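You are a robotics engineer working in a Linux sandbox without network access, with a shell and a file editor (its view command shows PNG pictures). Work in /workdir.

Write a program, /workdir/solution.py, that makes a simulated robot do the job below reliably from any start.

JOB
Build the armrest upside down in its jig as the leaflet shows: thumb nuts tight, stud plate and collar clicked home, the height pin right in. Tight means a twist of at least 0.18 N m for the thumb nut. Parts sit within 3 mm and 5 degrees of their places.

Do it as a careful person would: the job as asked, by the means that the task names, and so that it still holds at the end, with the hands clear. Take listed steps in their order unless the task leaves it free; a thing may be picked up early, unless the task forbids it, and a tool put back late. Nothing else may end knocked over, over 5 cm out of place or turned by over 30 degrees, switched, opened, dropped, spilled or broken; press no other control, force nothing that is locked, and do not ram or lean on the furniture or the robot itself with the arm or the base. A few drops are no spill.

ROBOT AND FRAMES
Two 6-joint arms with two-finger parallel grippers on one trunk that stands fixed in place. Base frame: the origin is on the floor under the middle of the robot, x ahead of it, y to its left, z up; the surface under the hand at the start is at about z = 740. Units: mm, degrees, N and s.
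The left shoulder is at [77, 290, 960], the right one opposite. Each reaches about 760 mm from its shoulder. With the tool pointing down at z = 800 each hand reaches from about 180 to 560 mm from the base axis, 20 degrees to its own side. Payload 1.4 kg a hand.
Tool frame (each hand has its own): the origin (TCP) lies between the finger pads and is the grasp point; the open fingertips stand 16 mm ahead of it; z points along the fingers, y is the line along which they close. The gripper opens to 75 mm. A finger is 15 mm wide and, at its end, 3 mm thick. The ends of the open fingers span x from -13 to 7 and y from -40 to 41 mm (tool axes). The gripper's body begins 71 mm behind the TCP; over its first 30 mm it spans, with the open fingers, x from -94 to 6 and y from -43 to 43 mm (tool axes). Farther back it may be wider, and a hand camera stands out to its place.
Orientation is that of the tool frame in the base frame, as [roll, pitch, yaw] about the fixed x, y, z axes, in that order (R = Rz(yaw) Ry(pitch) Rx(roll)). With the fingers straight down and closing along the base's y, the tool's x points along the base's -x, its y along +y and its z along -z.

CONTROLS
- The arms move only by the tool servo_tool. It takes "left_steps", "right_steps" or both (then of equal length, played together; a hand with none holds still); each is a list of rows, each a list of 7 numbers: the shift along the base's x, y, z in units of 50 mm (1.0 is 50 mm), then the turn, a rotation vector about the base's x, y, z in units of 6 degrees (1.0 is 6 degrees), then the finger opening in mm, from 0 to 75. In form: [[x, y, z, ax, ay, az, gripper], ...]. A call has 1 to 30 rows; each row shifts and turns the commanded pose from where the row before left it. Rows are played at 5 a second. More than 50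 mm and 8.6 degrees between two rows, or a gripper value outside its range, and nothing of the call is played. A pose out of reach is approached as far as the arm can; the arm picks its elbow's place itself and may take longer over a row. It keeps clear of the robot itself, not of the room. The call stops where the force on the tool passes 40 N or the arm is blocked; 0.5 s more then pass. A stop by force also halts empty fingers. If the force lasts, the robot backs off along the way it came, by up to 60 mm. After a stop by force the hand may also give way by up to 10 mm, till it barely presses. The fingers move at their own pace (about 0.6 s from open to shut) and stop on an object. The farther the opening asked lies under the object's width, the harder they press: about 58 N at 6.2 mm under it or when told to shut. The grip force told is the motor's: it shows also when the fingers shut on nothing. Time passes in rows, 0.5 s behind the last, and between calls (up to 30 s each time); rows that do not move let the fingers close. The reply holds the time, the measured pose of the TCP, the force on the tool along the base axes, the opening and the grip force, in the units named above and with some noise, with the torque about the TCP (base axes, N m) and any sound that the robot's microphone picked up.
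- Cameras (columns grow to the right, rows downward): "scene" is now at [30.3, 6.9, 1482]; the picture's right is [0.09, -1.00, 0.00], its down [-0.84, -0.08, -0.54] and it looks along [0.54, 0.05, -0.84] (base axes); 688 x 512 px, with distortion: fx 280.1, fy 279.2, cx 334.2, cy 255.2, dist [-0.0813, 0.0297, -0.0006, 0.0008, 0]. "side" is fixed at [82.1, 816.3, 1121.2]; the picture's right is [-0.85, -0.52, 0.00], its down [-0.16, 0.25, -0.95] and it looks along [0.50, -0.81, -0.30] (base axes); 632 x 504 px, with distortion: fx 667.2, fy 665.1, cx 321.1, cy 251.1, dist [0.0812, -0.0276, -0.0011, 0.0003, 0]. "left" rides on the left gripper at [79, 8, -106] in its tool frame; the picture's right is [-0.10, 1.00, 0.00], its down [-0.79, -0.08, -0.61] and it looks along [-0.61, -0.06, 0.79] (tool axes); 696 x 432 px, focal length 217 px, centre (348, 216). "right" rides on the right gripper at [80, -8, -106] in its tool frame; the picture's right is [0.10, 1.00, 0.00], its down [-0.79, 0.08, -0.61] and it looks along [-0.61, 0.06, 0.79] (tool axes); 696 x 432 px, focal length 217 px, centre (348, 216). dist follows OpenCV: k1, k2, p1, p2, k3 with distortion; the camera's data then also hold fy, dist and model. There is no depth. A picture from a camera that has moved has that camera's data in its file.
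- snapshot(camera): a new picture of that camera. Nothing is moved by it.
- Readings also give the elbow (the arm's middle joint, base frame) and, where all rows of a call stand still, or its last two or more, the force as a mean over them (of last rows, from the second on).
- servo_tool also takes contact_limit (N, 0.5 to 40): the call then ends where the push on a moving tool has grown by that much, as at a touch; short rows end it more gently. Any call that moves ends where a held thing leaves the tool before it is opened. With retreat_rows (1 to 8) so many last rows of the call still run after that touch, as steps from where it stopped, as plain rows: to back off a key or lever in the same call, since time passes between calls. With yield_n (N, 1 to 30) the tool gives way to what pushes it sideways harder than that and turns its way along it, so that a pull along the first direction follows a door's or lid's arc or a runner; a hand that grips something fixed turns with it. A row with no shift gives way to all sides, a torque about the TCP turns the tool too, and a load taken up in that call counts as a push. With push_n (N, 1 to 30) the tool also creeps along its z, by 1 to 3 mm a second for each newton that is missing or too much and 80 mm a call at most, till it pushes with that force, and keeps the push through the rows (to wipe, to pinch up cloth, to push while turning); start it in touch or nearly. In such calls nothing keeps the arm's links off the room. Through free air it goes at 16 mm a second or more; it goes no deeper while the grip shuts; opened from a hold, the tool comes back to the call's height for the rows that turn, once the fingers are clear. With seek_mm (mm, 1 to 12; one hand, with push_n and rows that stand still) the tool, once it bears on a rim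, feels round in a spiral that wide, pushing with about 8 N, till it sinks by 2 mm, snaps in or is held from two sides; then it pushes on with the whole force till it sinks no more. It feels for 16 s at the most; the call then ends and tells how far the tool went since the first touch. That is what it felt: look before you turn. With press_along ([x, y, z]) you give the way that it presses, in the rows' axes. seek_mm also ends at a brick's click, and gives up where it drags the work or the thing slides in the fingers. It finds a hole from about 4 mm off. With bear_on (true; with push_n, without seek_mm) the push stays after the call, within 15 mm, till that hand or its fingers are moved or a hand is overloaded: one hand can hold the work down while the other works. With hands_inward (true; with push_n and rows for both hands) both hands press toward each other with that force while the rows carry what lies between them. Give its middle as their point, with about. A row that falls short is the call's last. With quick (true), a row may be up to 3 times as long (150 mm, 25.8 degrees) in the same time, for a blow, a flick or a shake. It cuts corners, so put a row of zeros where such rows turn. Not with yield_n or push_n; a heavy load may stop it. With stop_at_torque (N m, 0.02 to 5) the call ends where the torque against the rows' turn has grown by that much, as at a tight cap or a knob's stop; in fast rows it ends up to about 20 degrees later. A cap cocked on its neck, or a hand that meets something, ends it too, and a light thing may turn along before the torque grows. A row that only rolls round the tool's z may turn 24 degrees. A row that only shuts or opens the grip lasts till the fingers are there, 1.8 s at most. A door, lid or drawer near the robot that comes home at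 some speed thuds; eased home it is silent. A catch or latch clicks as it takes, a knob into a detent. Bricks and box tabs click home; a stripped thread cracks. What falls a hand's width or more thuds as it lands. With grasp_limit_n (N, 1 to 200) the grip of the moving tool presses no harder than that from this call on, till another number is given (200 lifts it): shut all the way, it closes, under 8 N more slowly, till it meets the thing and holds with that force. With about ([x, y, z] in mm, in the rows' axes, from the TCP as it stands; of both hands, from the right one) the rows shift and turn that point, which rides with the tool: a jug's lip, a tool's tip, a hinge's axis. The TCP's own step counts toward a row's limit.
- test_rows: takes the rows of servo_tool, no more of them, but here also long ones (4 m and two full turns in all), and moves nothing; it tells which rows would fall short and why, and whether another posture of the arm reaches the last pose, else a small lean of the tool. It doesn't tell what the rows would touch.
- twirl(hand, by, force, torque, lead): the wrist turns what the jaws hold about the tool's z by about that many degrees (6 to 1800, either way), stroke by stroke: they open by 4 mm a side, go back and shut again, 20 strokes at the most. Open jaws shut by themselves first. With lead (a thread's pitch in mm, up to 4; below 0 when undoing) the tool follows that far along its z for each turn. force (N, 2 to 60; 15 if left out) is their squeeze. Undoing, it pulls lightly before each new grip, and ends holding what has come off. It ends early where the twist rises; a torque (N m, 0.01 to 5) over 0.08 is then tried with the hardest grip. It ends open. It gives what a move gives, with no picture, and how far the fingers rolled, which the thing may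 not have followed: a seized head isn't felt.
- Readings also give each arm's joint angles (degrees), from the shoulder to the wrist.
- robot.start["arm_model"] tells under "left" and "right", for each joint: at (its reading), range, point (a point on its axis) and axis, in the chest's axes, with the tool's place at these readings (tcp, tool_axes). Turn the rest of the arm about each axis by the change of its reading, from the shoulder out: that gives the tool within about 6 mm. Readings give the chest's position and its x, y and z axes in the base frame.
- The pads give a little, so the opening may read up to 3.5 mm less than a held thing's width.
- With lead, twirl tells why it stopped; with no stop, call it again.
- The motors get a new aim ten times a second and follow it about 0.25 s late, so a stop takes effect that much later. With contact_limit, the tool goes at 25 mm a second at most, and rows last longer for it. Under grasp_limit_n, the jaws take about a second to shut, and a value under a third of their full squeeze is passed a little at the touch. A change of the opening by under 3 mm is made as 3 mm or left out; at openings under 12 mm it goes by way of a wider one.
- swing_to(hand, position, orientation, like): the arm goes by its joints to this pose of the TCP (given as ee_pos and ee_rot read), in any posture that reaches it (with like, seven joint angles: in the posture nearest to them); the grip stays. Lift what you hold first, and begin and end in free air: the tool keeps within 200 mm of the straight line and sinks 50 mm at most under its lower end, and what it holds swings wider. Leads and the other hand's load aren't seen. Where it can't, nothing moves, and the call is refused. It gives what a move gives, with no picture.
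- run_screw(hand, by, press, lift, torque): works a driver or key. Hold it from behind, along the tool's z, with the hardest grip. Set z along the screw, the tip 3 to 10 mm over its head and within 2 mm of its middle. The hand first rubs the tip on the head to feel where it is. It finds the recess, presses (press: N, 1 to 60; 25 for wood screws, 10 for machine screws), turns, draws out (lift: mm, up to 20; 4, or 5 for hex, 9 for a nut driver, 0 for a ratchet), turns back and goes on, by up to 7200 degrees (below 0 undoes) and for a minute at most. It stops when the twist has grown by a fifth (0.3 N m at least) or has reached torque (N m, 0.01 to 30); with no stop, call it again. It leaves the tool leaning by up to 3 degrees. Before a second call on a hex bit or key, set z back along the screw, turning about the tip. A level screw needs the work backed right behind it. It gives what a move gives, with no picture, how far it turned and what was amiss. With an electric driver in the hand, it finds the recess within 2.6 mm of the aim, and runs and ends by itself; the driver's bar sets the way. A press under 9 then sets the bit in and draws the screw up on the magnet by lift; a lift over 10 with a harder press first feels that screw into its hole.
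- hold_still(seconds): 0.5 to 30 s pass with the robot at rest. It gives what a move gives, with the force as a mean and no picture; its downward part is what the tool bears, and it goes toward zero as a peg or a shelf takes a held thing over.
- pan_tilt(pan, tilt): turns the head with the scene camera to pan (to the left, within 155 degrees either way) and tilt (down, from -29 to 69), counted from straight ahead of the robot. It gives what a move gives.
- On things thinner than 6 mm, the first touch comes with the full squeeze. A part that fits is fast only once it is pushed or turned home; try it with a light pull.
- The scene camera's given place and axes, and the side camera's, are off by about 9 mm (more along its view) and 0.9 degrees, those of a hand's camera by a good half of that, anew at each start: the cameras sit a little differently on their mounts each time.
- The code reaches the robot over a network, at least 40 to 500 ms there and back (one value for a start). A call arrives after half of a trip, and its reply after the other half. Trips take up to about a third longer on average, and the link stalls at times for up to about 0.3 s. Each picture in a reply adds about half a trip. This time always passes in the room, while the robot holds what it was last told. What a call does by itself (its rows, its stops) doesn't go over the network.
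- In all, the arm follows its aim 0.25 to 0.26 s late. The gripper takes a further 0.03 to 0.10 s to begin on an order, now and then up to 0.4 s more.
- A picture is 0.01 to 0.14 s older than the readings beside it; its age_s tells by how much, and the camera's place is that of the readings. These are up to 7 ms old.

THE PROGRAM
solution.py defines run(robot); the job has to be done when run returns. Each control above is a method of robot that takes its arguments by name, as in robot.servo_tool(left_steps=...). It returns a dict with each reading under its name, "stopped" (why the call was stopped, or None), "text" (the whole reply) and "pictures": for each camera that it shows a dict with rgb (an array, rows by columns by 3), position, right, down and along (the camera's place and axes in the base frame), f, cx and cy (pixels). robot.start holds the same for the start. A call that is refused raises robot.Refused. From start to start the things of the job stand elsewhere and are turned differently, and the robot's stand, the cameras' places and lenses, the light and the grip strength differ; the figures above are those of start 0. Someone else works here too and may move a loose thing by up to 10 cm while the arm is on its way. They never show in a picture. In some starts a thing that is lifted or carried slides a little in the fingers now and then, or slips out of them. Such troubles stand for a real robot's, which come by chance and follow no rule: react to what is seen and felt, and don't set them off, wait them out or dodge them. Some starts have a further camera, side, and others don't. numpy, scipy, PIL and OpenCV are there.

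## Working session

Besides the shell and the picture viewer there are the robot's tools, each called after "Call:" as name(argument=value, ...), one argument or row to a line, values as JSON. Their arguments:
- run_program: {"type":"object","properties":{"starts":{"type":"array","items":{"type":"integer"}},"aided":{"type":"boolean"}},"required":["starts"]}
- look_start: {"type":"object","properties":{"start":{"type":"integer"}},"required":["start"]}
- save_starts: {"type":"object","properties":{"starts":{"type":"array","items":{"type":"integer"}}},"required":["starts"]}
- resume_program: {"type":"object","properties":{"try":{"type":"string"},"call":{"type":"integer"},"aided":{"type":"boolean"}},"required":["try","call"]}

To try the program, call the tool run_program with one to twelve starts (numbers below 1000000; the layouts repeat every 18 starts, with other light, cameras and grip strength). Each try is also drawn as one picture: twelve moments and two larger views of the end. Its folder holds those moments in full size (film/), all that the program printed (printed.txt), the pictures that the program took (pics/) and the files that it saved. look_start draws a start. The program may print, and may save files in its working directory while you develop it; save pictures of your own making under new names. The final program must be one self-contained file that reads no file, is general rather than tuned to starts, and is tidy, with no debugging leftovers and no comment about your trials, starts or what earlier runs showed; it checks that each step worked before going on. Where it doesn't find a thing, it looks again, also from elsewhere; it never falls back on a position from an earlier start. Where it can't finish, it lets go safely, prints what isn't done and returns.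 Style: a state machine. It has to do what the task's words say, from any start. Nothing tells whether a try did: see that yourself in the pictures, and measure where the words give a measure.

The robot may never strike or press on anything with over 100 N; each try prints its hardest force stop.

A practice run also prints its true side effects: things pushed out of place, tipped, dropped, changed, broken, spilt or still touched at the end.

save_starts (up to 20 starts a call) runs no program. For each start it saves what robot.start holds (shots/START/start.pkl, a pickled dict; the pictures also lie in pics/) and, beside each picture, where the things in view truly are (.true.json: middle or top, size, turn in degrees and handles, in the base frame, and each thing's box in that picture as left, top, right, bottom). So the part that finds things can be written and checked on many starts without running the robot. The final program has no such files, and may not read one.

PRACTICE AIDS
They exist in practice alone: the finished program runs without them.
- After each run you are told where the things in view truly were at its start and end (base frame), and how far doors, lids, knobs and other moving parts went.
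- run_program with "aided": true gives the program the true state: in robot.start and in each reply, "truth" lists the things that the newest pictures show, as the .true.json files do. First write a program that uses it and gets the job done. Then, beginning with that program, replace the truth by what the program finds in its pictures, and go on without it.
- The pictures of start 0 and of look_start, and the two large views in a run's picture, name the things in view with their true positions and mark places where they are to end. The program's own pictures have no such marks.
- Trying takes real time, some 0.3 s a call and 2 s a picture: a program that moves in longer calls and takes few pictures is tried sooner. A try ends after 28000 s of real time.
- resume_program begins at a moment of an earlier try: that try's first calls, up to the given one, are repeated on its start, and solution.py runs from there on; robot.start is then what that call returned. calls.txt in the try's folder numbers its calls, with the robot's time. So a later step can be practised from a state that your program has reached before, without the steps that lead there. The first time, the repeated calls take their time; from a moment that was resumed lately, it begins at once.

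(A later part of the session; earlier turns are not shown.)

```bash
cd /workdir; cat src/50_arm.py src/60_survey.py
```

```text
# ---------------------------------------------------------------- one arm with its camera

class Trouble(Exception):
    """Something went otherwise than planned; the step is to be looked at anew."""


class Calibration:
    """Learns from pictures of the bench how the true pose of a tool differs from its reading."""

    SWAYS = [(30.0, np.inf, 1.2, 0.25), (8.0, 4.0, 0.5, 0.12)]  # reach in joint degrees and in pictures, mm, degrees
    JITTER = spread(0.2, 0.05)
    PLAY = np.array([0.14, 0.05, 0.03, 0.03, 0.02, 0.02])

    def __init__(self, side):
        self.side = side
        self.joints, self.rows, self.misses, self.noises, self.times = [], [], [], [], []
        self.weights = np.zeros(self.features(np.zeros(6), np.zeros(6)).shape[1])
        self.count = 0

    def features(self, joints, slack):
        """Twists of the tool for one standard deviation of each cause: the stand, zero points, flex, play, mount."""
        pose, slopes = tool_pose(self.side, joints), joint_slopes(self.side, joints)
        back = np.swapaxes(pose[..., :3, :3], -1, -2)
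        axes = np.broadcast_to(np.eye(3), back.shape)
        load = np.einsum("...k,...kj->...j", pose[..., 2, :3], slopes[..., :3, :]) / [9, 8, 6, 4, 3, 3]
        return np.concatenate([
            np.concatenate([back, 0 * back], -2) * [9, 9, 3],
            twist_of_turns(pose, np.array([500, 0, TABLE_HEIGHT]), axes) * [0.2, 0.2, 1.0],
            slopes * [0.6, 1.3, 1.3, 2.3, 1.5, 2.5],
            slopes * load[..., None, :] * 0.8,
            slopes * slack[..., None, :] * 0.05,
            np.broadcast_to(np.sqrt(spread(1.0, 0.35)), slopes.shape)], -1)

    def sway(self, joints, time):
        """Covariance of the unexplained rest with that of each sample (..., samples, 6)."""
        far = np.sum(((joints[..., None, :] - np.array(self.joints)) * [1, 1, 1, 0.7, 0.7, 0.4]) ** 2, -1)
        age = np.abs(np.asarray(time)[..., None] - np.array(self.times))
        return sum(np.exp(-0.5 * far / reach ** 2 - age / memory)[..., None] * np.diag(spread(mm, degrees))
                   for reach, memory, mm, degrees in self.SWAYS)

    def play(self, joints, slack):
        return (joint_slopes(self.side, joints) @ (slack * self.PLAY)[..., None])[..., 0]

    def learn(self, joints, slack, miss, noise):
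        samples = self.joints, self.rows, self.misses, self.noises, self.times
        new = joints, self.features(joints, slack), miss - self.play(joints, slack), noise + self.JITTER, self.count
        for kept, value in zip(samples, new):
            kept.append(value)
            if len(kept) > 70:
                del kept[12]
        self.count += 1
        n, rows = len(self.joints), np.vstack(self.rows)
        cov = np.einsum("ijk,kl->ikjl", self.sway(np.array(self.joints), self.times), np.eye(6))
        cov[np.arange(n), :, np.arange(n)] += self.noises
        self.info = np.linalg.inv(cov.reshape(6 * n, 6 * n) + rows @ rows.T)
        self.pulls = (self.info @ np.concatenate(self.misses)).reshape(n, 6)
        self.weights = rows.T @ self.pulls.ravel()

    def miss(self, joints, slack):
        """The twist from the read pose to the true one."""
        miss = self.features(joints, slack) @ self.weights + self.play(joints, slack)
        return miss + np.sum(self.sway(joints, self.count - 0.5) * self.pulls, -2) if self.joints else miss

    def doubt(self, joints, slack):
        row = self.features(joints, slack)
        cov = row @ row.T + self.JITTER + sum(spread(mm, degrees) for _, _, mm, degrees in self.SWAYS)
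        if self.joints:
            shared = row @ np.vstack(self.rows).T + np.hstack([np.diag(s) for s in self.sway(joints, self.count - 0.5)])
            cov = cov - shared @ self.info @ shared.T
        return cov


def steps_between(poses):
    """Shifts and turns (base axes) that lead from each pose to the next."""
    turns = Rotation.from_matrix(poses[1:, :3, :3] @ np.swapaxes(poses[:-1, :3, :3], 1, 2))
    return np.c_[np.diff(poses[:, :3, 3], axis=0), turns.as_rotvec(degrees=True)]


def straight(start, end, shares):
    """Poses along the straight way between two poses."""
    return start @ from_twist(np.asarray(shares)[:, None] * to_twist(inv(start) @ end))


def eased(count):
    """Shares of a way for so many rows, with a gentle start and end."""
    weights = np.minimum(np.minimum(np.arange(1, count + 1), np.arange(count, 0, -1)), 2.5)
    return np.r_[0, np.cumsum(weights)] / weights.sum()


class Arm:
    """Moves one arm to true poses in the bench frame, and looks with its camera."""

    HOME = {"left": np.array([25, -5, 112, 73, 0, 0.0]), "right": np.array([-5, -15, 115, 73, 0, 0.0])}
    MARGIN = 11.0

    def __init__(self, robot, side):
        self.robot, self.side = robot, side
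        self.world = self.other = None
        self.calibration = Calibration(side)
        self.dice = np.random.default_rng(1)
        self.mount = self.given_mount = None
        self.held = self.hold = None
        self.order = 75.0
        self.slack, self.joints = np.zeros(6), joints_of(side, robot.start)
        self.note(robot.start)

    # ------------------------------------------------ readings

    def note(self, reply):
        self.reply = reply
        self.gap = reply[self.side + "_finger_gap"]
        self.note_pose(pose_of(self.side, reply))

    def note_pose(self, read):
        self.read = read
        self.note_joints(solve_joints(self.side, read)[0])

    def note_joints(self, joints):
        """The links lag behind the motors by the play of the gears."""
        self.slack = np.clip(self.slack - (joints - self.joints) / 0.15, -1, 1)
        self.joints = joints

    @property
    def pose(self):
        return self.world.base @ self.read @ from_twist(self.calibration.miss(self.joints, self.slack))

    def pose_at(self, joints):
        return self.world.base @ tool_pose(self.side, joints) @ from_twist(self.calibration.miss(joints, 0 * joints))

    def aim(self, poses):
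        """The readings at which the tool is truly at these poses, their joints, and the room to the limits."""
        wanted = inv(self.world.base) @ poses
        joints, room = solve_joints(self.side, wanted)
        for _ in range(2):
            read = wanted @ inv(from_twist(self.calibration.miss(joints, 0 * joints)))
            joints, room = solve_joints(self.side, read)
        return read, joints, room

    def reaches(self, poses):
        """Joints and room for many poses; those far out of reach are not worked out exactly."""
        joints, room = solve_joints(self.side, inv(self.world.base) @ poses)
        close = np.flatnonzero(room > -22)
        for first in range(0, len(close), 1000):
            some = close[first:first + 1000]
            _, joints[some], room[some] = self.aim(poses[some])
        return joints, room

    # ------------------------------------------------ room to move

    def balls(self, joints):
        centres, radii = link_balls(self.side, joints)
        hand = carry(tool_pose(self.side, joints), [(-44, 0, -110), (-40, 0, -55), (-5, 0, -10), (80, 0, -115)])
        return carry(self.world.base, np.concatenate([centres, hand], -2)), np.r_[radii, 55, 70, 50, 35]

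    def link_room(self, joints, limit=20.0, alone=False):
        """How far the links keep from the bench and the other arm, and the hand from its own arm."""
        centres, radii = self.balls(joints)
        room = np.full(len(joints), float(limit))
        for body in self.world.obstacles(but=[self.held]):
            height = body.shape.height(carry(inv(body.pose), centres[:, 2:-4]), 70 + limit) - radii[2:-4]
            room = np.minimum(room, height.min(1))
        others, other_radii = self.other.balls(self.HOME[self.other.side] if alone else self.other.joints)
        between = np.linalg.norm(centres[:, :, None] - others, axis=3) - radii[:, None] - other_radii
        own = np.linalg.norm(centres[:, -4:, None] - centres[:, None, :8], axis=3) - radii[-4:, None] - radii[:8]
        return np.minimum(room, np.minimum(between.min((1, 2)) - 10, own.min((1, 2))))

    def free_room(self, joints, limit=20.0):
        """How far arm, hand and load keep from everything at these joints."""
        poses, bodies = self.pose_at(joints), self.world.obstacles(but=[self.held])
        room = np.minimum(self.link_room(joints, limit),
                          Probe.of_hand(self.side, self.gap).clearance(poses, bodies, limit))
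        if self.held:
            load = Probe.of_shape(self.held.kind.shape, self.hold.pose)
            centres, radii = self.balls(joints)
            own = load.height(carry(inv(poses), centres[:, :11]), 70 + limit) - radii[:11]
            room = np.minimum(room, np.minimum(load.clearance(poses, bodies, limit), own.min(1)))
        return room

    def sweep(self, start, end):
        """About how many millimetres the hand and its load move between two sets of joints."""
        return np.linalg.norm((end - start) * [8, 8, 7, 4.5, 3.5, 2.5], axis=-1)

    def route(self, goal):
        """Joints through which the arm gets to a goal without coming near anything."""
        start = self.joints
        ends = np.minimum(self.free_room(np.array([start, goal])), self.MARGIN) - 0.5

        def free(a, b):
            joints = np.linspace(a, b, int(self.sweep(a, b) / 12) + 2)
            need = np.minimum(ends[0] + 0.08 * self.sweep(start, joints), ends[1] + 0.08 * self.sweep(goal, joints))
            need = np.minimum(need, self.MARGIN)
            return all((self.free_room(joints[k::3], self.MARGIN) >= need[k::3]).all() for k in range(min(3, len(joints))))

        if free(start, goal):
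            return [goal]
        trees = [[start]], [[goal]]
        for attempt in range(40):
            vias = start + self.dice.uniform(0, 1, (12, 1)) * (goal - start) + [0, -8, 0, 4, 0, 0]
            vias += self.dice.normal(size=(12, 6)) * [5, 8, 10, 10, 10, 15] * (0.6 + attempt / 12)
            vias = np.clip(vias, JOINT_RANGE[:, 0] + [6, 6, 25, 6, 15, 6], JOINT_RANGE[:, 1] - [6, 6, 15, 6, 15, 6])
            vias = vias[self.free_room(vias) > self.MARGIN + 3]
            for via in sorted(vias, key=lambda via: self.sweep(start, via) + self.sweep(via, goal))[:4]:
                joined = []
                for tree in trees:
                    nearest = min(tree, key=lambda way: self.sweep(way[-1], via))
                    way = next((way + [via] for way in (tree[0], nearest)[:len(tree)] if free(way[-1], via)), None)
                    if way:
                        tree.append(way)
                        joined.append(way)
                if len(joined) == 2:
                    return joined[0][1:] + joined[1][-2::-1]
        raise Trouble(f"the {self.side} arm finds no free way")

    # ------------------------------------------------ moves

    def play(self, steps, **options):
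        """Plays shifts and turns (base axes, mm and degrees); tells why they were stopped, if they were."""
        rows = np.c_[np.asarray(steps, float) / [50, 50, 50, 6, 6, 6], np.full(len(steps), self.order)].tolist()
        for first in range(0, len(rows), 30):
            self.note(self.robot.servo_tool(**{self.side + "_steps": rows[first:first + 30]}, **options))
            if self.reply["stopped"]:
                break
        return self.reply["stopped"]

    def swing(self, way):
        """Moves through some sets of joints."""
        corners = np.array([self.joints] + list(way))
        lengths = np.r_[0, np.cumsum(self.sweep(corners[:-1], corners[1:]) + 1e-6)]
        most = np.array([36, 8.0] if self.held is None else [28, 7.0])
        for count in range(1, 400):
            joints = np.array([np.interp(eased(count) * lengths[-1], lengths, column) for column in corners.T]).T
            steps = steps_between(tool_pose(self.side, joints))
            if (np.linalg.norm(steps.reshape(-1, 2, 3), axis=2) < most).all():
                break
        slack = self.slack
        stopped = self.play(steps)
        if stopped:
            raise Trouble(f"the {self.side} arm was stopped on its way: {stopped}")
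        reached = self.joints
        self.slack, self.joints = slack, joints[0]
        for passed in joints[1:]:
            self.note_joints(passed)
        self.joints = reached
        if apart(self.read, tool_pose(self.side, corners[-1]))[0] > 25:
            raise Trouble(f"the {self.side} arm fell short")

    def travel(self, goal):
        self.swing(self.route(goal))

    def go_home(self):
        if self.sweep(self.joints, self.HOME[self.side]) > 40:
            self.travel(self.HOME[self.side])

    def line(self, pose, pace=15.0, gain=1.0, **options):
        """Moves straight to a true pose, by at most so many millimetres a row."""
        wanted = inv(self.world.base) @ pose
        joints = self.joints
        slack = self.slack
        for _ in range(3):
            read = wanted @ inv(from_twist(self.calibration.miss(joints, slack)))
            joints = solve_joints(self.side, read)[0]
            slack = np.clip(self.slack - (joints - self.joints) / 0.15, -1, 1)
        distance, angle = apart(self.read, read)
        count = int(max(distance / pace, angle / min(pace / 2, 6))) + 1
        return self.play(steps_between(straight(self.read, read, gain * eased(count + (count > 2)))), **options)

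    def arrive(self, pose, within=1.5, tries=4, pace=15.0):
        """Moves straight to a pose and makes up for what friction and sag hold back."""
        for attempt in range(tries):
            distance, angle = apart(self.pose, pose)
            if max(distance, 1.5 * angle) < within:
                break
            stopped = self.line(pose, pace, gain=1.0 if distance > 3 else 0.75)
            if stopped:
                raise Trouble(f"the {self.side} hand was stopped: {stopped}")

    def grip(self, opening, **options):
        self.order = float(np.clip(opening, 0, 75))
        self.play(np.zeros((1, 6)), **options)

    # ------------------------------------------------ the camera

    def snapshot(self):
        return self.robot.snapshot(camera=self.side)["pictures"][self.side]

    def hand_bodies(self, tool, trust=0.0):
        return ([Body(FINGERS[sign], [tool, Node(shift(y=sign * self.gap / 2))], trust, 0.9 * (trust == 0)) for sign in (1, -1)]
                + [Body(PALM_SHAPE, [tool], 0, 1)])

    def find_mount(self):
        """Finds from the fingers' outlines where the camera truly sits on the hand."""
        tool, views = Node(np.eye(4)), []
        mount = Node(None, spread(4.5, 0.3))
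        for opening in (30, 75):
            self.grip(opening)
            self.play(np.zeros((2, 6)))
            picture = self.snapshot()
            views.append(View(picture, [tool, mount], self.hand_bodies(tool, trust=1.0)))
        mount.pose = self.given_mount = inv(self.read) @ camera_pose(picture)
        fit = Fit(views, [mount])
        fit.capture(30)
        fit.capture(8)
        fit.settle()
        self.mount = Node(mount.pose)
        self.lens = views[0]
        return min(support([view], finger)[1] for view in views for finger in view.bodies[:2]) > 0.4

    def look(self, loose=()):
        """Takes a picture, places the hand and the loose parts by it, and returns it if the bench fits."""
        picture = self.snapshot()
        self.note_pose(camera_pose(picture) @ inv(self.given_mount))
        start, doubt = self.pose, self.calibration.doubt(self.joints, self.slack)
        tool = Node(start)
        bodies = [body for body in self.world.in_sight() if not self.held or body is not self.held.body]
        view = View(picture, [tool, self.mount], bodies + self.hand_bodies(tool) + self.other.as_seen())
        if self.held:
            self.held.body = Body(self.held.kind.shape, [tool, self.hold])
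            view.bodies.append(self.held.body)
        nodes = [part.node for part in loose if part.body]
        before = [node.pose for node in nodes]
        for widen in (1.5, 5.0):
            tool.pose, tool.cov = start, doubt * widen ** 2
            for node, pose in zip(nodes, before):
                node.pose = pose
            fit = Fit([view], [tool] + nodes)
            Fit([view.without(loose)], [tool]).capture(int(np.clip(3.5 * np.sqrt(np.trace(tool.cov)), 6, 44)))
            for part in loose:
                if part.body and np.trace(part.node.cov) > 1.5:
                    Fit([view], [part.node]).capture(int(np.clip(2.5 * np.sqrt(np.trace(part.node.cov)), 6, 30)))
            fit.settle()
            counts = np.array([support([view], body) for body in [self.world.bench] + [p.body for p in self.world.lying()]])
            view.quality = counts[:, 0] @ counts[:, 1] / max(counts[:, 0].sum(), 1)
            if view.quality > 0.42 and counts[:, 0].sum() > 500:
                break
        else:
            for node, pose in zip(nodes, before):
                node.pose = pose
            tool.pose = start
            return None
        for node in nodes:
            node.cov = fit.cov_of(node) + spread(0.15, 0.15)
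        tool.cov = fit.cov_of(tool)
        self.calibration.learn(self.joints, self.slack, to_twist(inv(self.world.base @ self.read) @ tool.pose), tool.cov)
        return view

    def as_seen(self):
        """The hand as a thing in the way of the other camera."""
        return [Body(BODY_ROOM[self.side], [Node(self.pose)], 0, 25)]

    def shows(self, cameras, points):
        """How well cameras (n) would show points (m): pixels a millimetre, 0 behind the hand or outside."""
        mask = np.ones(self.lens.size[::-1], np.uint8)
        for body in self.hand_bodies(Node(np.eye(4))) + ([Body(self.held.kind.shape, [self.hold])] if self.held else []):
            for solid in body.shape.solids:
                corners = self.lens.pixels(carry(inv(self.mount.pose) @ body.pose, solid.points))
                cv2.fillConvexPoly(mask, cv2.convexHull(np.clip(corners, -3000, 3000).astype(np.int32)), 0)
        mask = cv2.erode(mask, np.ones((17, 17)), borderValue=0)
        seen = carry(inv(cameras), points)
        pixels = np.clip(self.lens.pixels(seen), 0, self.lens.size - 1).astype(int)
        return mask[pixels[..., 1], pixels[..., 0]] * (seen[..., 2] > 30) * self.lens.focal[0] / np.linalg.norm(seen, axis=-1)

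    def viewpoints(self, targets, distances, count=5000):
        """Random free joints from which the camera looks down on one of the targets, with the camera's poses."""
        uniform = self.dice.uniform
        ray = unit(np.c_[uniform(-0.7, 0.7, count), uniform(-0.7, -0.15, count), np.ones(count)])
        across = unit(np.cross(Y, ray))
        sight = rot(Z, uniform(0, 360, count)) @ rot(Y, 180 - np.degrees(np.arccos(uniform(0.5, 1, count))))
        turn = sight @ rot(Z, uniform(0, 360, count)) @ np.stack([across, np.cross(ray, across), ray], 1)
        cameras = frame(turn, targets[self.dice.integers(len(targets), size=count)] - sight[..., 2] * uniform(*distances, (count, 1)))
        joints, room = self.reaches(cameras @ inv(self.mount.pose))
        easy = (room > 7) & (np.abs(joints[:, 4]) < 70) & (joints[:, 2] < 155) & (joints[:, 3] > -55)
        easy = np.flatnonzero(easy)[:700]
        easy = easy[self.free_room(joints[easy], self.MARGIN + 6) > self.MARGIN + 5]
        return joints[easy], cameras[easy]

    def visit_best(self, joints, worth):
        """Goes to the worthiest of some viewpoints that it finds a way to; tells whether there was one."""
        for k in np.argsort(-worth)[:min(5, np.sum(worth > 0))]:
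            try:
                self.travel(joints[k])
                return True
            except Trouble:
                continue
        return False
# ---------------------------------------------------------------- looking over the bench

def open_ground(world):
    """Spots on the table where a loose part may lie."""
    spots = grid(np.arange(-280, 231, 30), np.arange(-510, 421, 30), 15)
    return spots[world.leaflet.shape.height(carry(inv(world.leaflet.pose), spots)) > 5]


def survey(arms, spots, wanted=2.2, most=18, distances=(200, 330)):
    """Pictures that show every spot from several sides."""
    views, seen, need = [], [], np.full(len(spots), wanted)
    for _ in range(most):
        offers = []
        for arm in arms:
            joints, cameras = arm.viewpoints(spots[need > 0.3], distances, 4000)
            sights = unit(cameras[:, None, :3, 3] - spots)
            gain = np.clip((arm.shows(cameras, spots) - 0.45) / 0.45, 0, 1) * np.clip(sights[..., 2] / 0.6, 0, 1)
            for earlier, amount in seen:
                gain *= 1 - amount * np.clip(1 - angle_between(sights, earlier) / 35, 0, 1)
            worth = np.minimum(gain, need) @ (0.4 + need / wanted) * (1 - arm.sweep(arm.joints, joints) / 6000)
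            offers.append((worth.max(initial=0), arm, joints, worth))
        best, arm, joints, worth = max(offers, key=lambda offer: offer[0])
        if best < 0.02 * len(spots):
            break
        if arm.other.sweep(arm.other.joints, arm.HOME[arm.other.side]) > 40 and arm.other.pose[1, 3] * SIDES[arm.side] > -150:
            arm.other.go_home()
        view = arm.look() if arm.visit_best(joints, worth) else None
        if view:
            sights = unit(view.pose[:3, 3] - spots)
            gain = np.clip((arm.shows(view.pose[None], spots)[0] - 0.45) / 0.45, 0, 1) * np.clip(sights[:, 2] / 0.6, 0, 1)
            amount = gain.copy()
            for earlier, share in seen:
                gain *= 1 - share * np.clip(1 - angle_between(sights, earlier) / 35, 0, 1)
            need = np.maximum(need - gain, 0)
            seen.append((sights, amount))
            views.append(view)
            if need.max() <= 0.3:
                break
    return views
```

```bash
cd /workdir; cat src/62_detect.py src/68_seats.py
```

```text
# ---------------------------------------------------------------- finding parts in pictures

class Aspects:
    """A few edge samples of a shape for each direction from which it may be seen."""

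    WAYS = unit(np.c_[np.sqrt(1 - np.linspace(-0.995, 0.995, 140)[:, None] ** 2)
                      * rot(Z, np.arange(140) * 137.508)[:, :2, 0], np.linspace(-0.995, 0.995, 140)])
    known = {}

    def __init__(self, shape, count=48):
        picks, self.lengths = [], np.zeros(len(self.WAYS))
        for k, way in enumerate(self.WAYS):
            eye = shape.centre + max(260, 3 * shape.radius) * way
            index = shape.facing(eye)
            index = index[~shape.hides(shape.points[index], eye)]
            outer = (shape.side_a[index] @ way) * (shape.side_b[index] @ way) < 0
            drawn = np.cumsum(shape.length[index] * np.linalg.norm(np.cross(shape.tangent[index], way), axis=1) * (1 + outer) / 2)
            picks.append(index[np.searchsorted(drawn, (np.arange(count) + 0.5) / count * drawn[-1])])
            self.lengths[k] = drawn[-1]
        self.points = np.swapaxes(shape.points[picks], 1, 2).astype(np.float32)
        self.tangents = np.swapaxes(shape.tangent[picks], 1, 2).astype(np.float32)

    @classmethod
    def of(cls, shape):
        if shape not in cls.known:
            cls.known[shape] = cls(shape)
        return cls.known[shape]


def silhouette(view, bodies):
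    """The pixels that some bodies cover."""
    mask, back = np.zeros(view.size[::-1], np.uint8), inv(view.pose)
    for body in bodies:
        for solid in body.shape.solids:
            seen = carry(back @ body.pose, solid.points)
            if seen[:, 2].min() < 15 < seen[:, 2].max():
                front, behind = seen[seen[:, 2] > 15], seen[seen[:, 2] <= 15, None]
                cuts = behind + (front - behind) * (15 - behind[..., 2:]) / (front - behind)[..., 2:]
                seen = np.vstack([front, cuts.reshape(-1, 3)])
            if seen[:, 2].max() > 15:
                cv2.fillConvexPoly(mask, cv2.convexHull(np.rint(view.pixels(seen)).astype(np.int32)), 1)
    return mask


def materials_in(view):
    """For each material the pixels that may show it, judged against the colour of the boards."""
    colour = log_colour(view.smooth)
    wood = silhouette(view, [body for body in view.bodies if body.shape is BENCH]) > silhouette(
        view, [body for body in view.bodies if body.shape not in (BENCH, RESTS, STAND)])
    usual = np.median(colour[wood], 0) if wood.sum() > 1500 else np.median(colour[:150], (0, 1)) + [0.05, -0.15, -0.3]
    red, green, blue = np.moveaxis(colour - usual, 2, 0)
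    light, warmth, tint = (red + green + blue) / 3, red - blue, green - (red + blue) / 2
    neutral = (warmth > -0.6) & (np.abs(tint) < 0.2)
    return {"blue": warmth < -0.6, "red": (warmth > 0.3) & (tint < -0.22), "yellow": (warmth > 0.45) & (tint > 0.14),
            "black": neutral & (light < -0.5) & (warmth < 0.05), "white": neutral & (warmth < -0.08) & (light > -0.5),
            "grey": neutral & (warmth < -0.18), "metal": neutral & (warmth < -0.06)}


class Evidence:
    """Maps of one picture that tell quickly how well a part would fit at many poses."""

    BINS, WIDTHS = 8, (3.0, 1.3)

    def __init__(self, view):
        self.view, self.back = view, inv(view.pose)
        grey = view.smooth.mean(2, keepdims=True)
        mixed = np.concatenate([grey, 0.8 * (view.smooth - grey)], 2)
        du, dv = (cv2.Sobel(mixed, -1, *order, scale=1 / 8) for order in ((1, 0), (0, 1)))
        uu, vv, uv = (cv2.GaussianBlur(np.sum(a * b, 2), (0, 0), 0.6) for a, b in ((du, du), (dv, dv), (du, dv)))
        slope, angle = np.hypot(uu - vv, 2 * uv) ** 0.5, np.arctan2(2 * uv, uu - vv) / 2
        pixels = np.dstack(np.meshgrid(*map(np.arange, view.size))).astype(np.float32)
        step = np.dstack([np.cos(angle), np.sin(angle)])
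        ridge = slope >= np.maximum(*(cv2.remap(slope, pixels + k * step, None, cv2.INTER_LINEAR) for k in (1, -1)))
        ratio = (slope / (1 + 0.02 * cv2.erode(grey, np.ones((3, 3))))) ** 2
        strength = ridge * ratio / (ratio + 3)
        for body in view.bodies:
            if body.shape is BENCH:
                for u, v in np.rint(view.project(BENCH.points[view.outline(body, 1.0)[0]])).astype(int):
                    strength[v - 1:v + 2, u - 1:u + 2] *= 0.5
        self.edges = np.zeros((len(self.WIDTHS), self.BINS) + slope.shape, np.int8)
        for k in range(self.BINS):
            along = (strength * np.maximum(np.cos(2 * (angle - np.pi * k / self.BINS)), 0) ** 2).astype(np.float32)
            for level, width in enumerate(self.WIDTHS):
                near = np.minimum(cv2.GaussianBlur(along, (0, 0), width) * width * 2.5, 1)
                self.edges[level, k] = 100 * (near - 0.7 * cv2.blur(near, (25, 25)) - 0.1)
        self.busy = np.minimum(cv2.GaussianBlur((strength ** 2).astype(np.float32), (0, 0), 1.8) * 4.5, 1)
        self.busy = np.rint(100 * (self.busy - 0.4 * cv2.blur(self.busy, (25, 25)))).astype(np.int8)
        self.materials = materials_in(view)
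        self.beside = {name: cv2.dilate(shown.astype(np.uint8), np.ones((5, 5))) > 0 for name, shown in self.materials.items()}
        self.open = np.zeros(slope.shape, bool)
        self.open[2:-2, 2:-2] = True
        self.cover([body for body in view.bodies if body.shape not in (BENCH, RESTS, STAND)])

    def cover(self, bodies):
        """Leaves out what these bodies explain."""
        self.open &= cv2.dilate(silhouette(self.view, bodies), np.ones((5, 5))) == 0
        self.edges *= self.open

    def index(self, seen):
        """Flat pixel numbers of points (n, 3, m) in the camera's axes."""
        view, depth = self.view, np.maximum(seen[:, 2], 1)
        u, v = (np.clip(seen[:, k] / depth * np.float32(view.focal[k]) + np.float32(view.middle[k] + 0.5), 0, view.size[k] - 1)
                .astype(np.int32) for k in (0, 1))
        return v * np.int32(view.size[0]) + u

    def score(self, shape, poses, level, material=None):
        """Pixels of outline that lie on edges, less those that do not."""
        aspects, score = Aspects.of(shape), np.zeros(len(poses))
        middles = carry(self.back, poses[:, :3, :3] @ shape.centre + poses[:, :3, 3])
        scale = self.view.focal[0] / np.linalg.norm(middles, axis=1)
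        some = np.flatnonzero((middles[:, 2] > 30) & (scale * shape.radius ** 0.25 > 0.9)
                              & self.view.inside(self.view.pixels(middles), -shape.radius / 2))
        local = (self.back @ poses[some]).astype(np.float32)
        turn = local[:, :3, :3]
        way = np.argmax(-np.einsum("nk,nkj->nj", middles[some], turn) @ aspects.WAYS.T, 1)
        seen = turn @ aspects.points[way] + local[:, :3, 3:]
        along = turn @ aspects.tangents[way]
        du, dv = (along[:, k] * seen[:, 2] - along[:, 2] * seen[:, k] for k in (0, 1))
        bins = np.rint(np.arctan2(du, -dv) * np.float32(self.BINS / np.pi)).astype(np.int32) % self.BINS
        pixels = self.index(seen)
        votes = self.edges[level].take(bins * self.open.size + pixels)
        if material:
            votes = np.where(self.beside[material].take(pixels), votes, np.minimum(votes, votes // 4))
        score[some] = votes.mean(1) / 100 * aspects.lengths[way] * np.minimum(scale[some], 1.3)
        return score


def evolve(poses, rate, shape, dice, rounds=((6, 0), (4, 0), (3, 0), (2, 0), (1.5, 1), (1, 1)), keep=120, young=10):
    """Improves the best of many poses by random changes; returns unlike ones, the best first."""
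    marks = shape.centre + 0.6 * shape.radius * np.eye(3)
    for mm, level in rounds:
        score = rate(poses, level)
        order = np.argsort(-score)[:40 * keep]
        order = order[thinned(carry(poses[order], marks).reshape(-1, 9), 3 * mm + 0.3 * shape.radius)[:keep]]
        best = poses[order]
        count = (young * 3 / (1 + 6 * np.arange(len(best)) / keep)).astype(int)
        middles = np.repeat(best @ shift(*shape.centre), count, 0)
        twists = dice.standard_normal((len(middles), 6)) * mm * dice.uniform(0.3, 1, (len(middles), 1))
        twists[:, 3:] *= 70 / shape.radius
        twists[::2, 2:5] = 0
        places = frame(place=middles[:, :3, 3])
        poses = np.concatenate([best, places @ from_twist(twists) @ inv(places) @ middles @ shift(*-shape.centre)])
    score = rate(poses, rounds[-1][1])
    order = np.argsort(-score)
    return poses[order], score[order]


def lying_turns(kind, dice):
    """Sets of turns in which a part may lie: on each of its rests, level or leaning, facing every way."""
    step = min(230 / kind.shape.radius, 15)
    for down in kind.rests:
        upright = abs(down[2]) > 0.99
        yaws = np.arange(0, 360 / (len(kind.symmetries) if upright else 1), step)
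        level = rot(Z, yaws) @ turn_onto(down, -Z)
        yield level
        for lean in (4, 8, 12, 16, 22) if kind is BRACKET else (400 / kind.shape.radius,):
            yaws = dice.uniform(0, 360, max(len(level), 24))
            leans = from_twist(dice.normal(size=(len(yaws), 6)) * [0, 0, 0, lean, lean, 0])[:, :3, :3]
            yield leans @ rot(Z, yaws) @ level[0]


class Finder:
    """Finds parts in a set of pictures of some stretch of the bench."""

    CELL, LAYERS = 4.0, 20

    def __init__(self, views, spots, dice):
        self.views, self.dice = views, dice
        self.maps = [Evidence(view) for view in views]
        self.low = spots.min(0)[:2] - 110
        xs, ys = (np.arange(a, b + 110, self.CELL) for a, b in zip(self.low, spots.max(0)))
        self.cells = (len(xs), len(ys), self.LAYERS)
        voxels = grid(xs, ys, np.arange(self.LAYERS) * self.CELL).astype(np.float32)
        self.ground = np.zeros(self.cells[:2], np.uint8)
        self.ground[tuple(np.rint((spots[:, :2] - self.low) / self.CELL).astype(int).T)] = 1
        self.ground = cv2.dilate(self.ground, np.ones((9, 9))) > 0
        self.sights = []
        for evidence in self.maps:
            seen = voxels @ evidence.back[:3, :3].T.astype(np.float32) + evidence.back[:3, 3].astype(np.float32)
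            near = np.flatnonzero((seen[:, 2] > 30) & (np.einsum("nk,nk->n", seen, seen) < 430 ** 2))
            pixels = evidence.index(seen[near].T[None])[0]
            shown = evidence.open.ravel()[pixels]
            self.sights.append((near[shown].astype(np.int32), pixels[shown]))

    def edges_in_space(self, material):
        """For each cell of space, how well the pictures agree on an edge of this material."""
        total, count = np.zeros((2, np.prod(self.cells)), np.float32)
        for evidence, (cells, pixels) in zip(self.maps, self.sights):
            total[cells] += (evidence.busy * evidence.beside[material] * evidence.open).take(pixels)
            count[cells] += evidence.open.take(pixels)
        volume = (total / (count + 1)).reshape(self.cells)
        volume[..., -1] = 0
        return volume

    def guesses(self, kind):
        """Poses on the table or a board at which many of the part's edges meet edges in space."""
        shape, volume = kind.shape, self.edges_in_space(kind.material)
        most = cv2.blur(volume.max(2), (max(3, int(shape.radius / 5)),) * 2) * self.ground
        cells = np.c_[np.unravel_index(np.argsort(-most.ravel())[:min(8000, self.ground.sum())], most.shape)]
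        volume = np.pad(volume, ((32, 32), (32, 32), (0, 0)))
        strides = np.array(volume.strides) // volume.itemsize
        numbers, aspects, poses = (cells + 32) @ strides[:2], Aspects.of(shape), []
        for turns in lying_turns(kind, self.dice):
            each = min(4 + 1500 // len(turns), len(cells) - 1)
            for turn, bottom in zip(turns, lowest(shape, turns)):
                points = aspects.points[np.argmax(aspects.WAYS @ turn[2]), :, ::2].T @ turn.T
                for height in (0, BOARD) + (2 * BOARD,) * (kind in (STRIP, PIN)):
                    origin = np.r_[-(turn @ shape.centre)[:2], height - bottom]
                    steps = np.rint((points + origin) / self.CELL).astype(int)
                    steps[:, 2] = np.clip(steps[:, 2], 0, self.LAYERS - 1)
                    best = np.argpartition(-volume.take(numbers + (steps @ strides)[:, None]).sum(0), each)[:each]
                    poses.append(frame(turn, np.c_[self.low + self.CELL * cells[best], np.zeros(each)] + origin))
        return np.concatenate(poses)

    def likeness(self, part):
        """The share of the part's pixels that have its colour."""
        right = total = 0
        for evidence in self.maps:
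            covered = (silhouette(evidence.view, [part.body]) > 0) & evidence.open
            right, total = right + np.sum(evidence.materials[part.kind.material] & covered), total + covered.sum()
        return right / max(total, 1)

    def judge(self, part, pose, cov):
        """Fits the part from a pose; gives the merit of the result, and the result."""
        part.put(pose, cov)
        views = [copy.copy(view) for view in self.views]
        for view in views:
            view.bodies = view.bodies + [part.body]
        fit = Fit(views, [part.node]).settle()
        shown, share = support(views, part.body)
        merit = (share - 0.3) * np.sqrt(shown) if share > 0.42 and self.likeness(part) > 0.35 else 0
        return merit, part.pose, fit.cov + spread(0.3, 0.3)

    def find(self, part, hints=()):
        """Looks for one part and tells whether it was found."""
        kind, shape = part.kind, part.kind.shape

        def rate(poses, level):
            return sum(evidence.score(shape, poses, level, kind.material) for evidence in self.maps)

        poses, scores = evolve(np.concatenate([self.guesses(kind), np.reshape(hints, (-1, 4, 4))]), rate, shape, self.dice)
        poses, results = kind.face_up(poses[scores > 0.5 * scores[0]]), [(0, None, None)]
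        while len(poses) and len(results) < 6:
            results.append(self.judge(part, poses[0], spread(2, 3)))
            level = kind.levelled(part.pose)
            if kind.differences(level, part.pose) < 9:
                merit, *rest = self.judge(part, level, upright_spread(level, 2, 0.3, 0.3, 3))
                results.append((1.08 * merit, *rest))
            poses = poses[kind.differences(poses, poses[0]) > 10]
        part.merit, pose, cov = max(results, key=lambda result: result[0])
        if part.merit < 4:
            part.body = None
            return False
        part.put(pose, cov)
        for evidence in self.maps:
            evidence.view.bodies.append(part.body)
            evidence.cover([part.body])
        return True
# ---------------------------------------------------------------- where the parts belong

ACROSS = rot(Z, 90)


class Seat:
    """The place of one part in the armrest."""

    def __init__(self, kind, pose, mate, travel, shorts=(0,), out=Z):
        self.kind, self.nominal, self.mate = kind, pose, mate
        self.travel = travel  # mm from where the part first can touch to its place
        self.shorts = np.array(shorts, float)  # mm short of its place at which the fingers may let go
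        self.way_out = np.asarray(out, float)
        self.part = None

    @property
    def drift(self):
        """How far the part that this one mates with lies off its drawn place."""
        if not self.mate or not self.mate.part:
            return np.eye(4)
        return self.mate.kind.twin(self.mate.part.pose, self.mate.nominal) @ inv(self.mate.nominal)

    @property
    def pose(self):
        return self.drift @ self.nominal

    @property
    def out(self):
        return self.drift[:3, :3] @ self.way_out

    def releases(self):
        """Poses at which the part may be let go, and what each costs."""
        poses = frame(place=np.outer(self.shorts, self.out))[:, None] @ self.pose @ self.kind.symmetries
        return poses.reshape(-1, 4, 4), np.repeat((self.shorts - self.shorts[0]) / min(self.travel / 3, 15), len(self.kind.symmetries))


def armrest():
    """The seats in the order of the leaflet."""
    pad = Seat(PAD, frame(ACROSS, (0, 0, 8)), None, 20)
    plate = Seat(PLATE, frame(ACROSS, (0, 0, 28)), pad, 6, (0, 2))
    strip = Seat(STRIP, frame(ACROSS, (0, 0, 42)), plate, 34)
    column = Seat(COLUMN, frame(ACROSS, (0, 0, 50)), plate, 26)
    spacers = [Seat(SPACER, frame(ACROSS, (0, y, 56)), plate, 20, (0, 3, 6)) for y in (STUD, -STUD)]
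    nuts = [Seat(NUT, frame(ACROSS, (0, y, 64)), plate, 12, (10,)) for y in (STUD, -STUD)]
    liners = [Seat(LINER, frame(rot(Z, 90 * sign), (0, 0.4 * sign, 115.4)), column, 30.6, (0, 4)) for sign in (1, -1)]
    collar = Seat(COLLAR, frame(ACROSS, (0, 0, 137.5)), column, 18)
    bracket = Seat(BRACKET, frame(ACROSS.T, (0, 0, 56)), column, 103.5, (0, 12, 24, 36, 48, 60))
    pin = Seat(PIN, frame(rot(Y, -90), (19.3, 0, 92)), column, 34, (0, 6, 12), out=-X)
    return [pad, plate, strip, column] + spacers + nuts + liners + [collar, bracket, pin]
```

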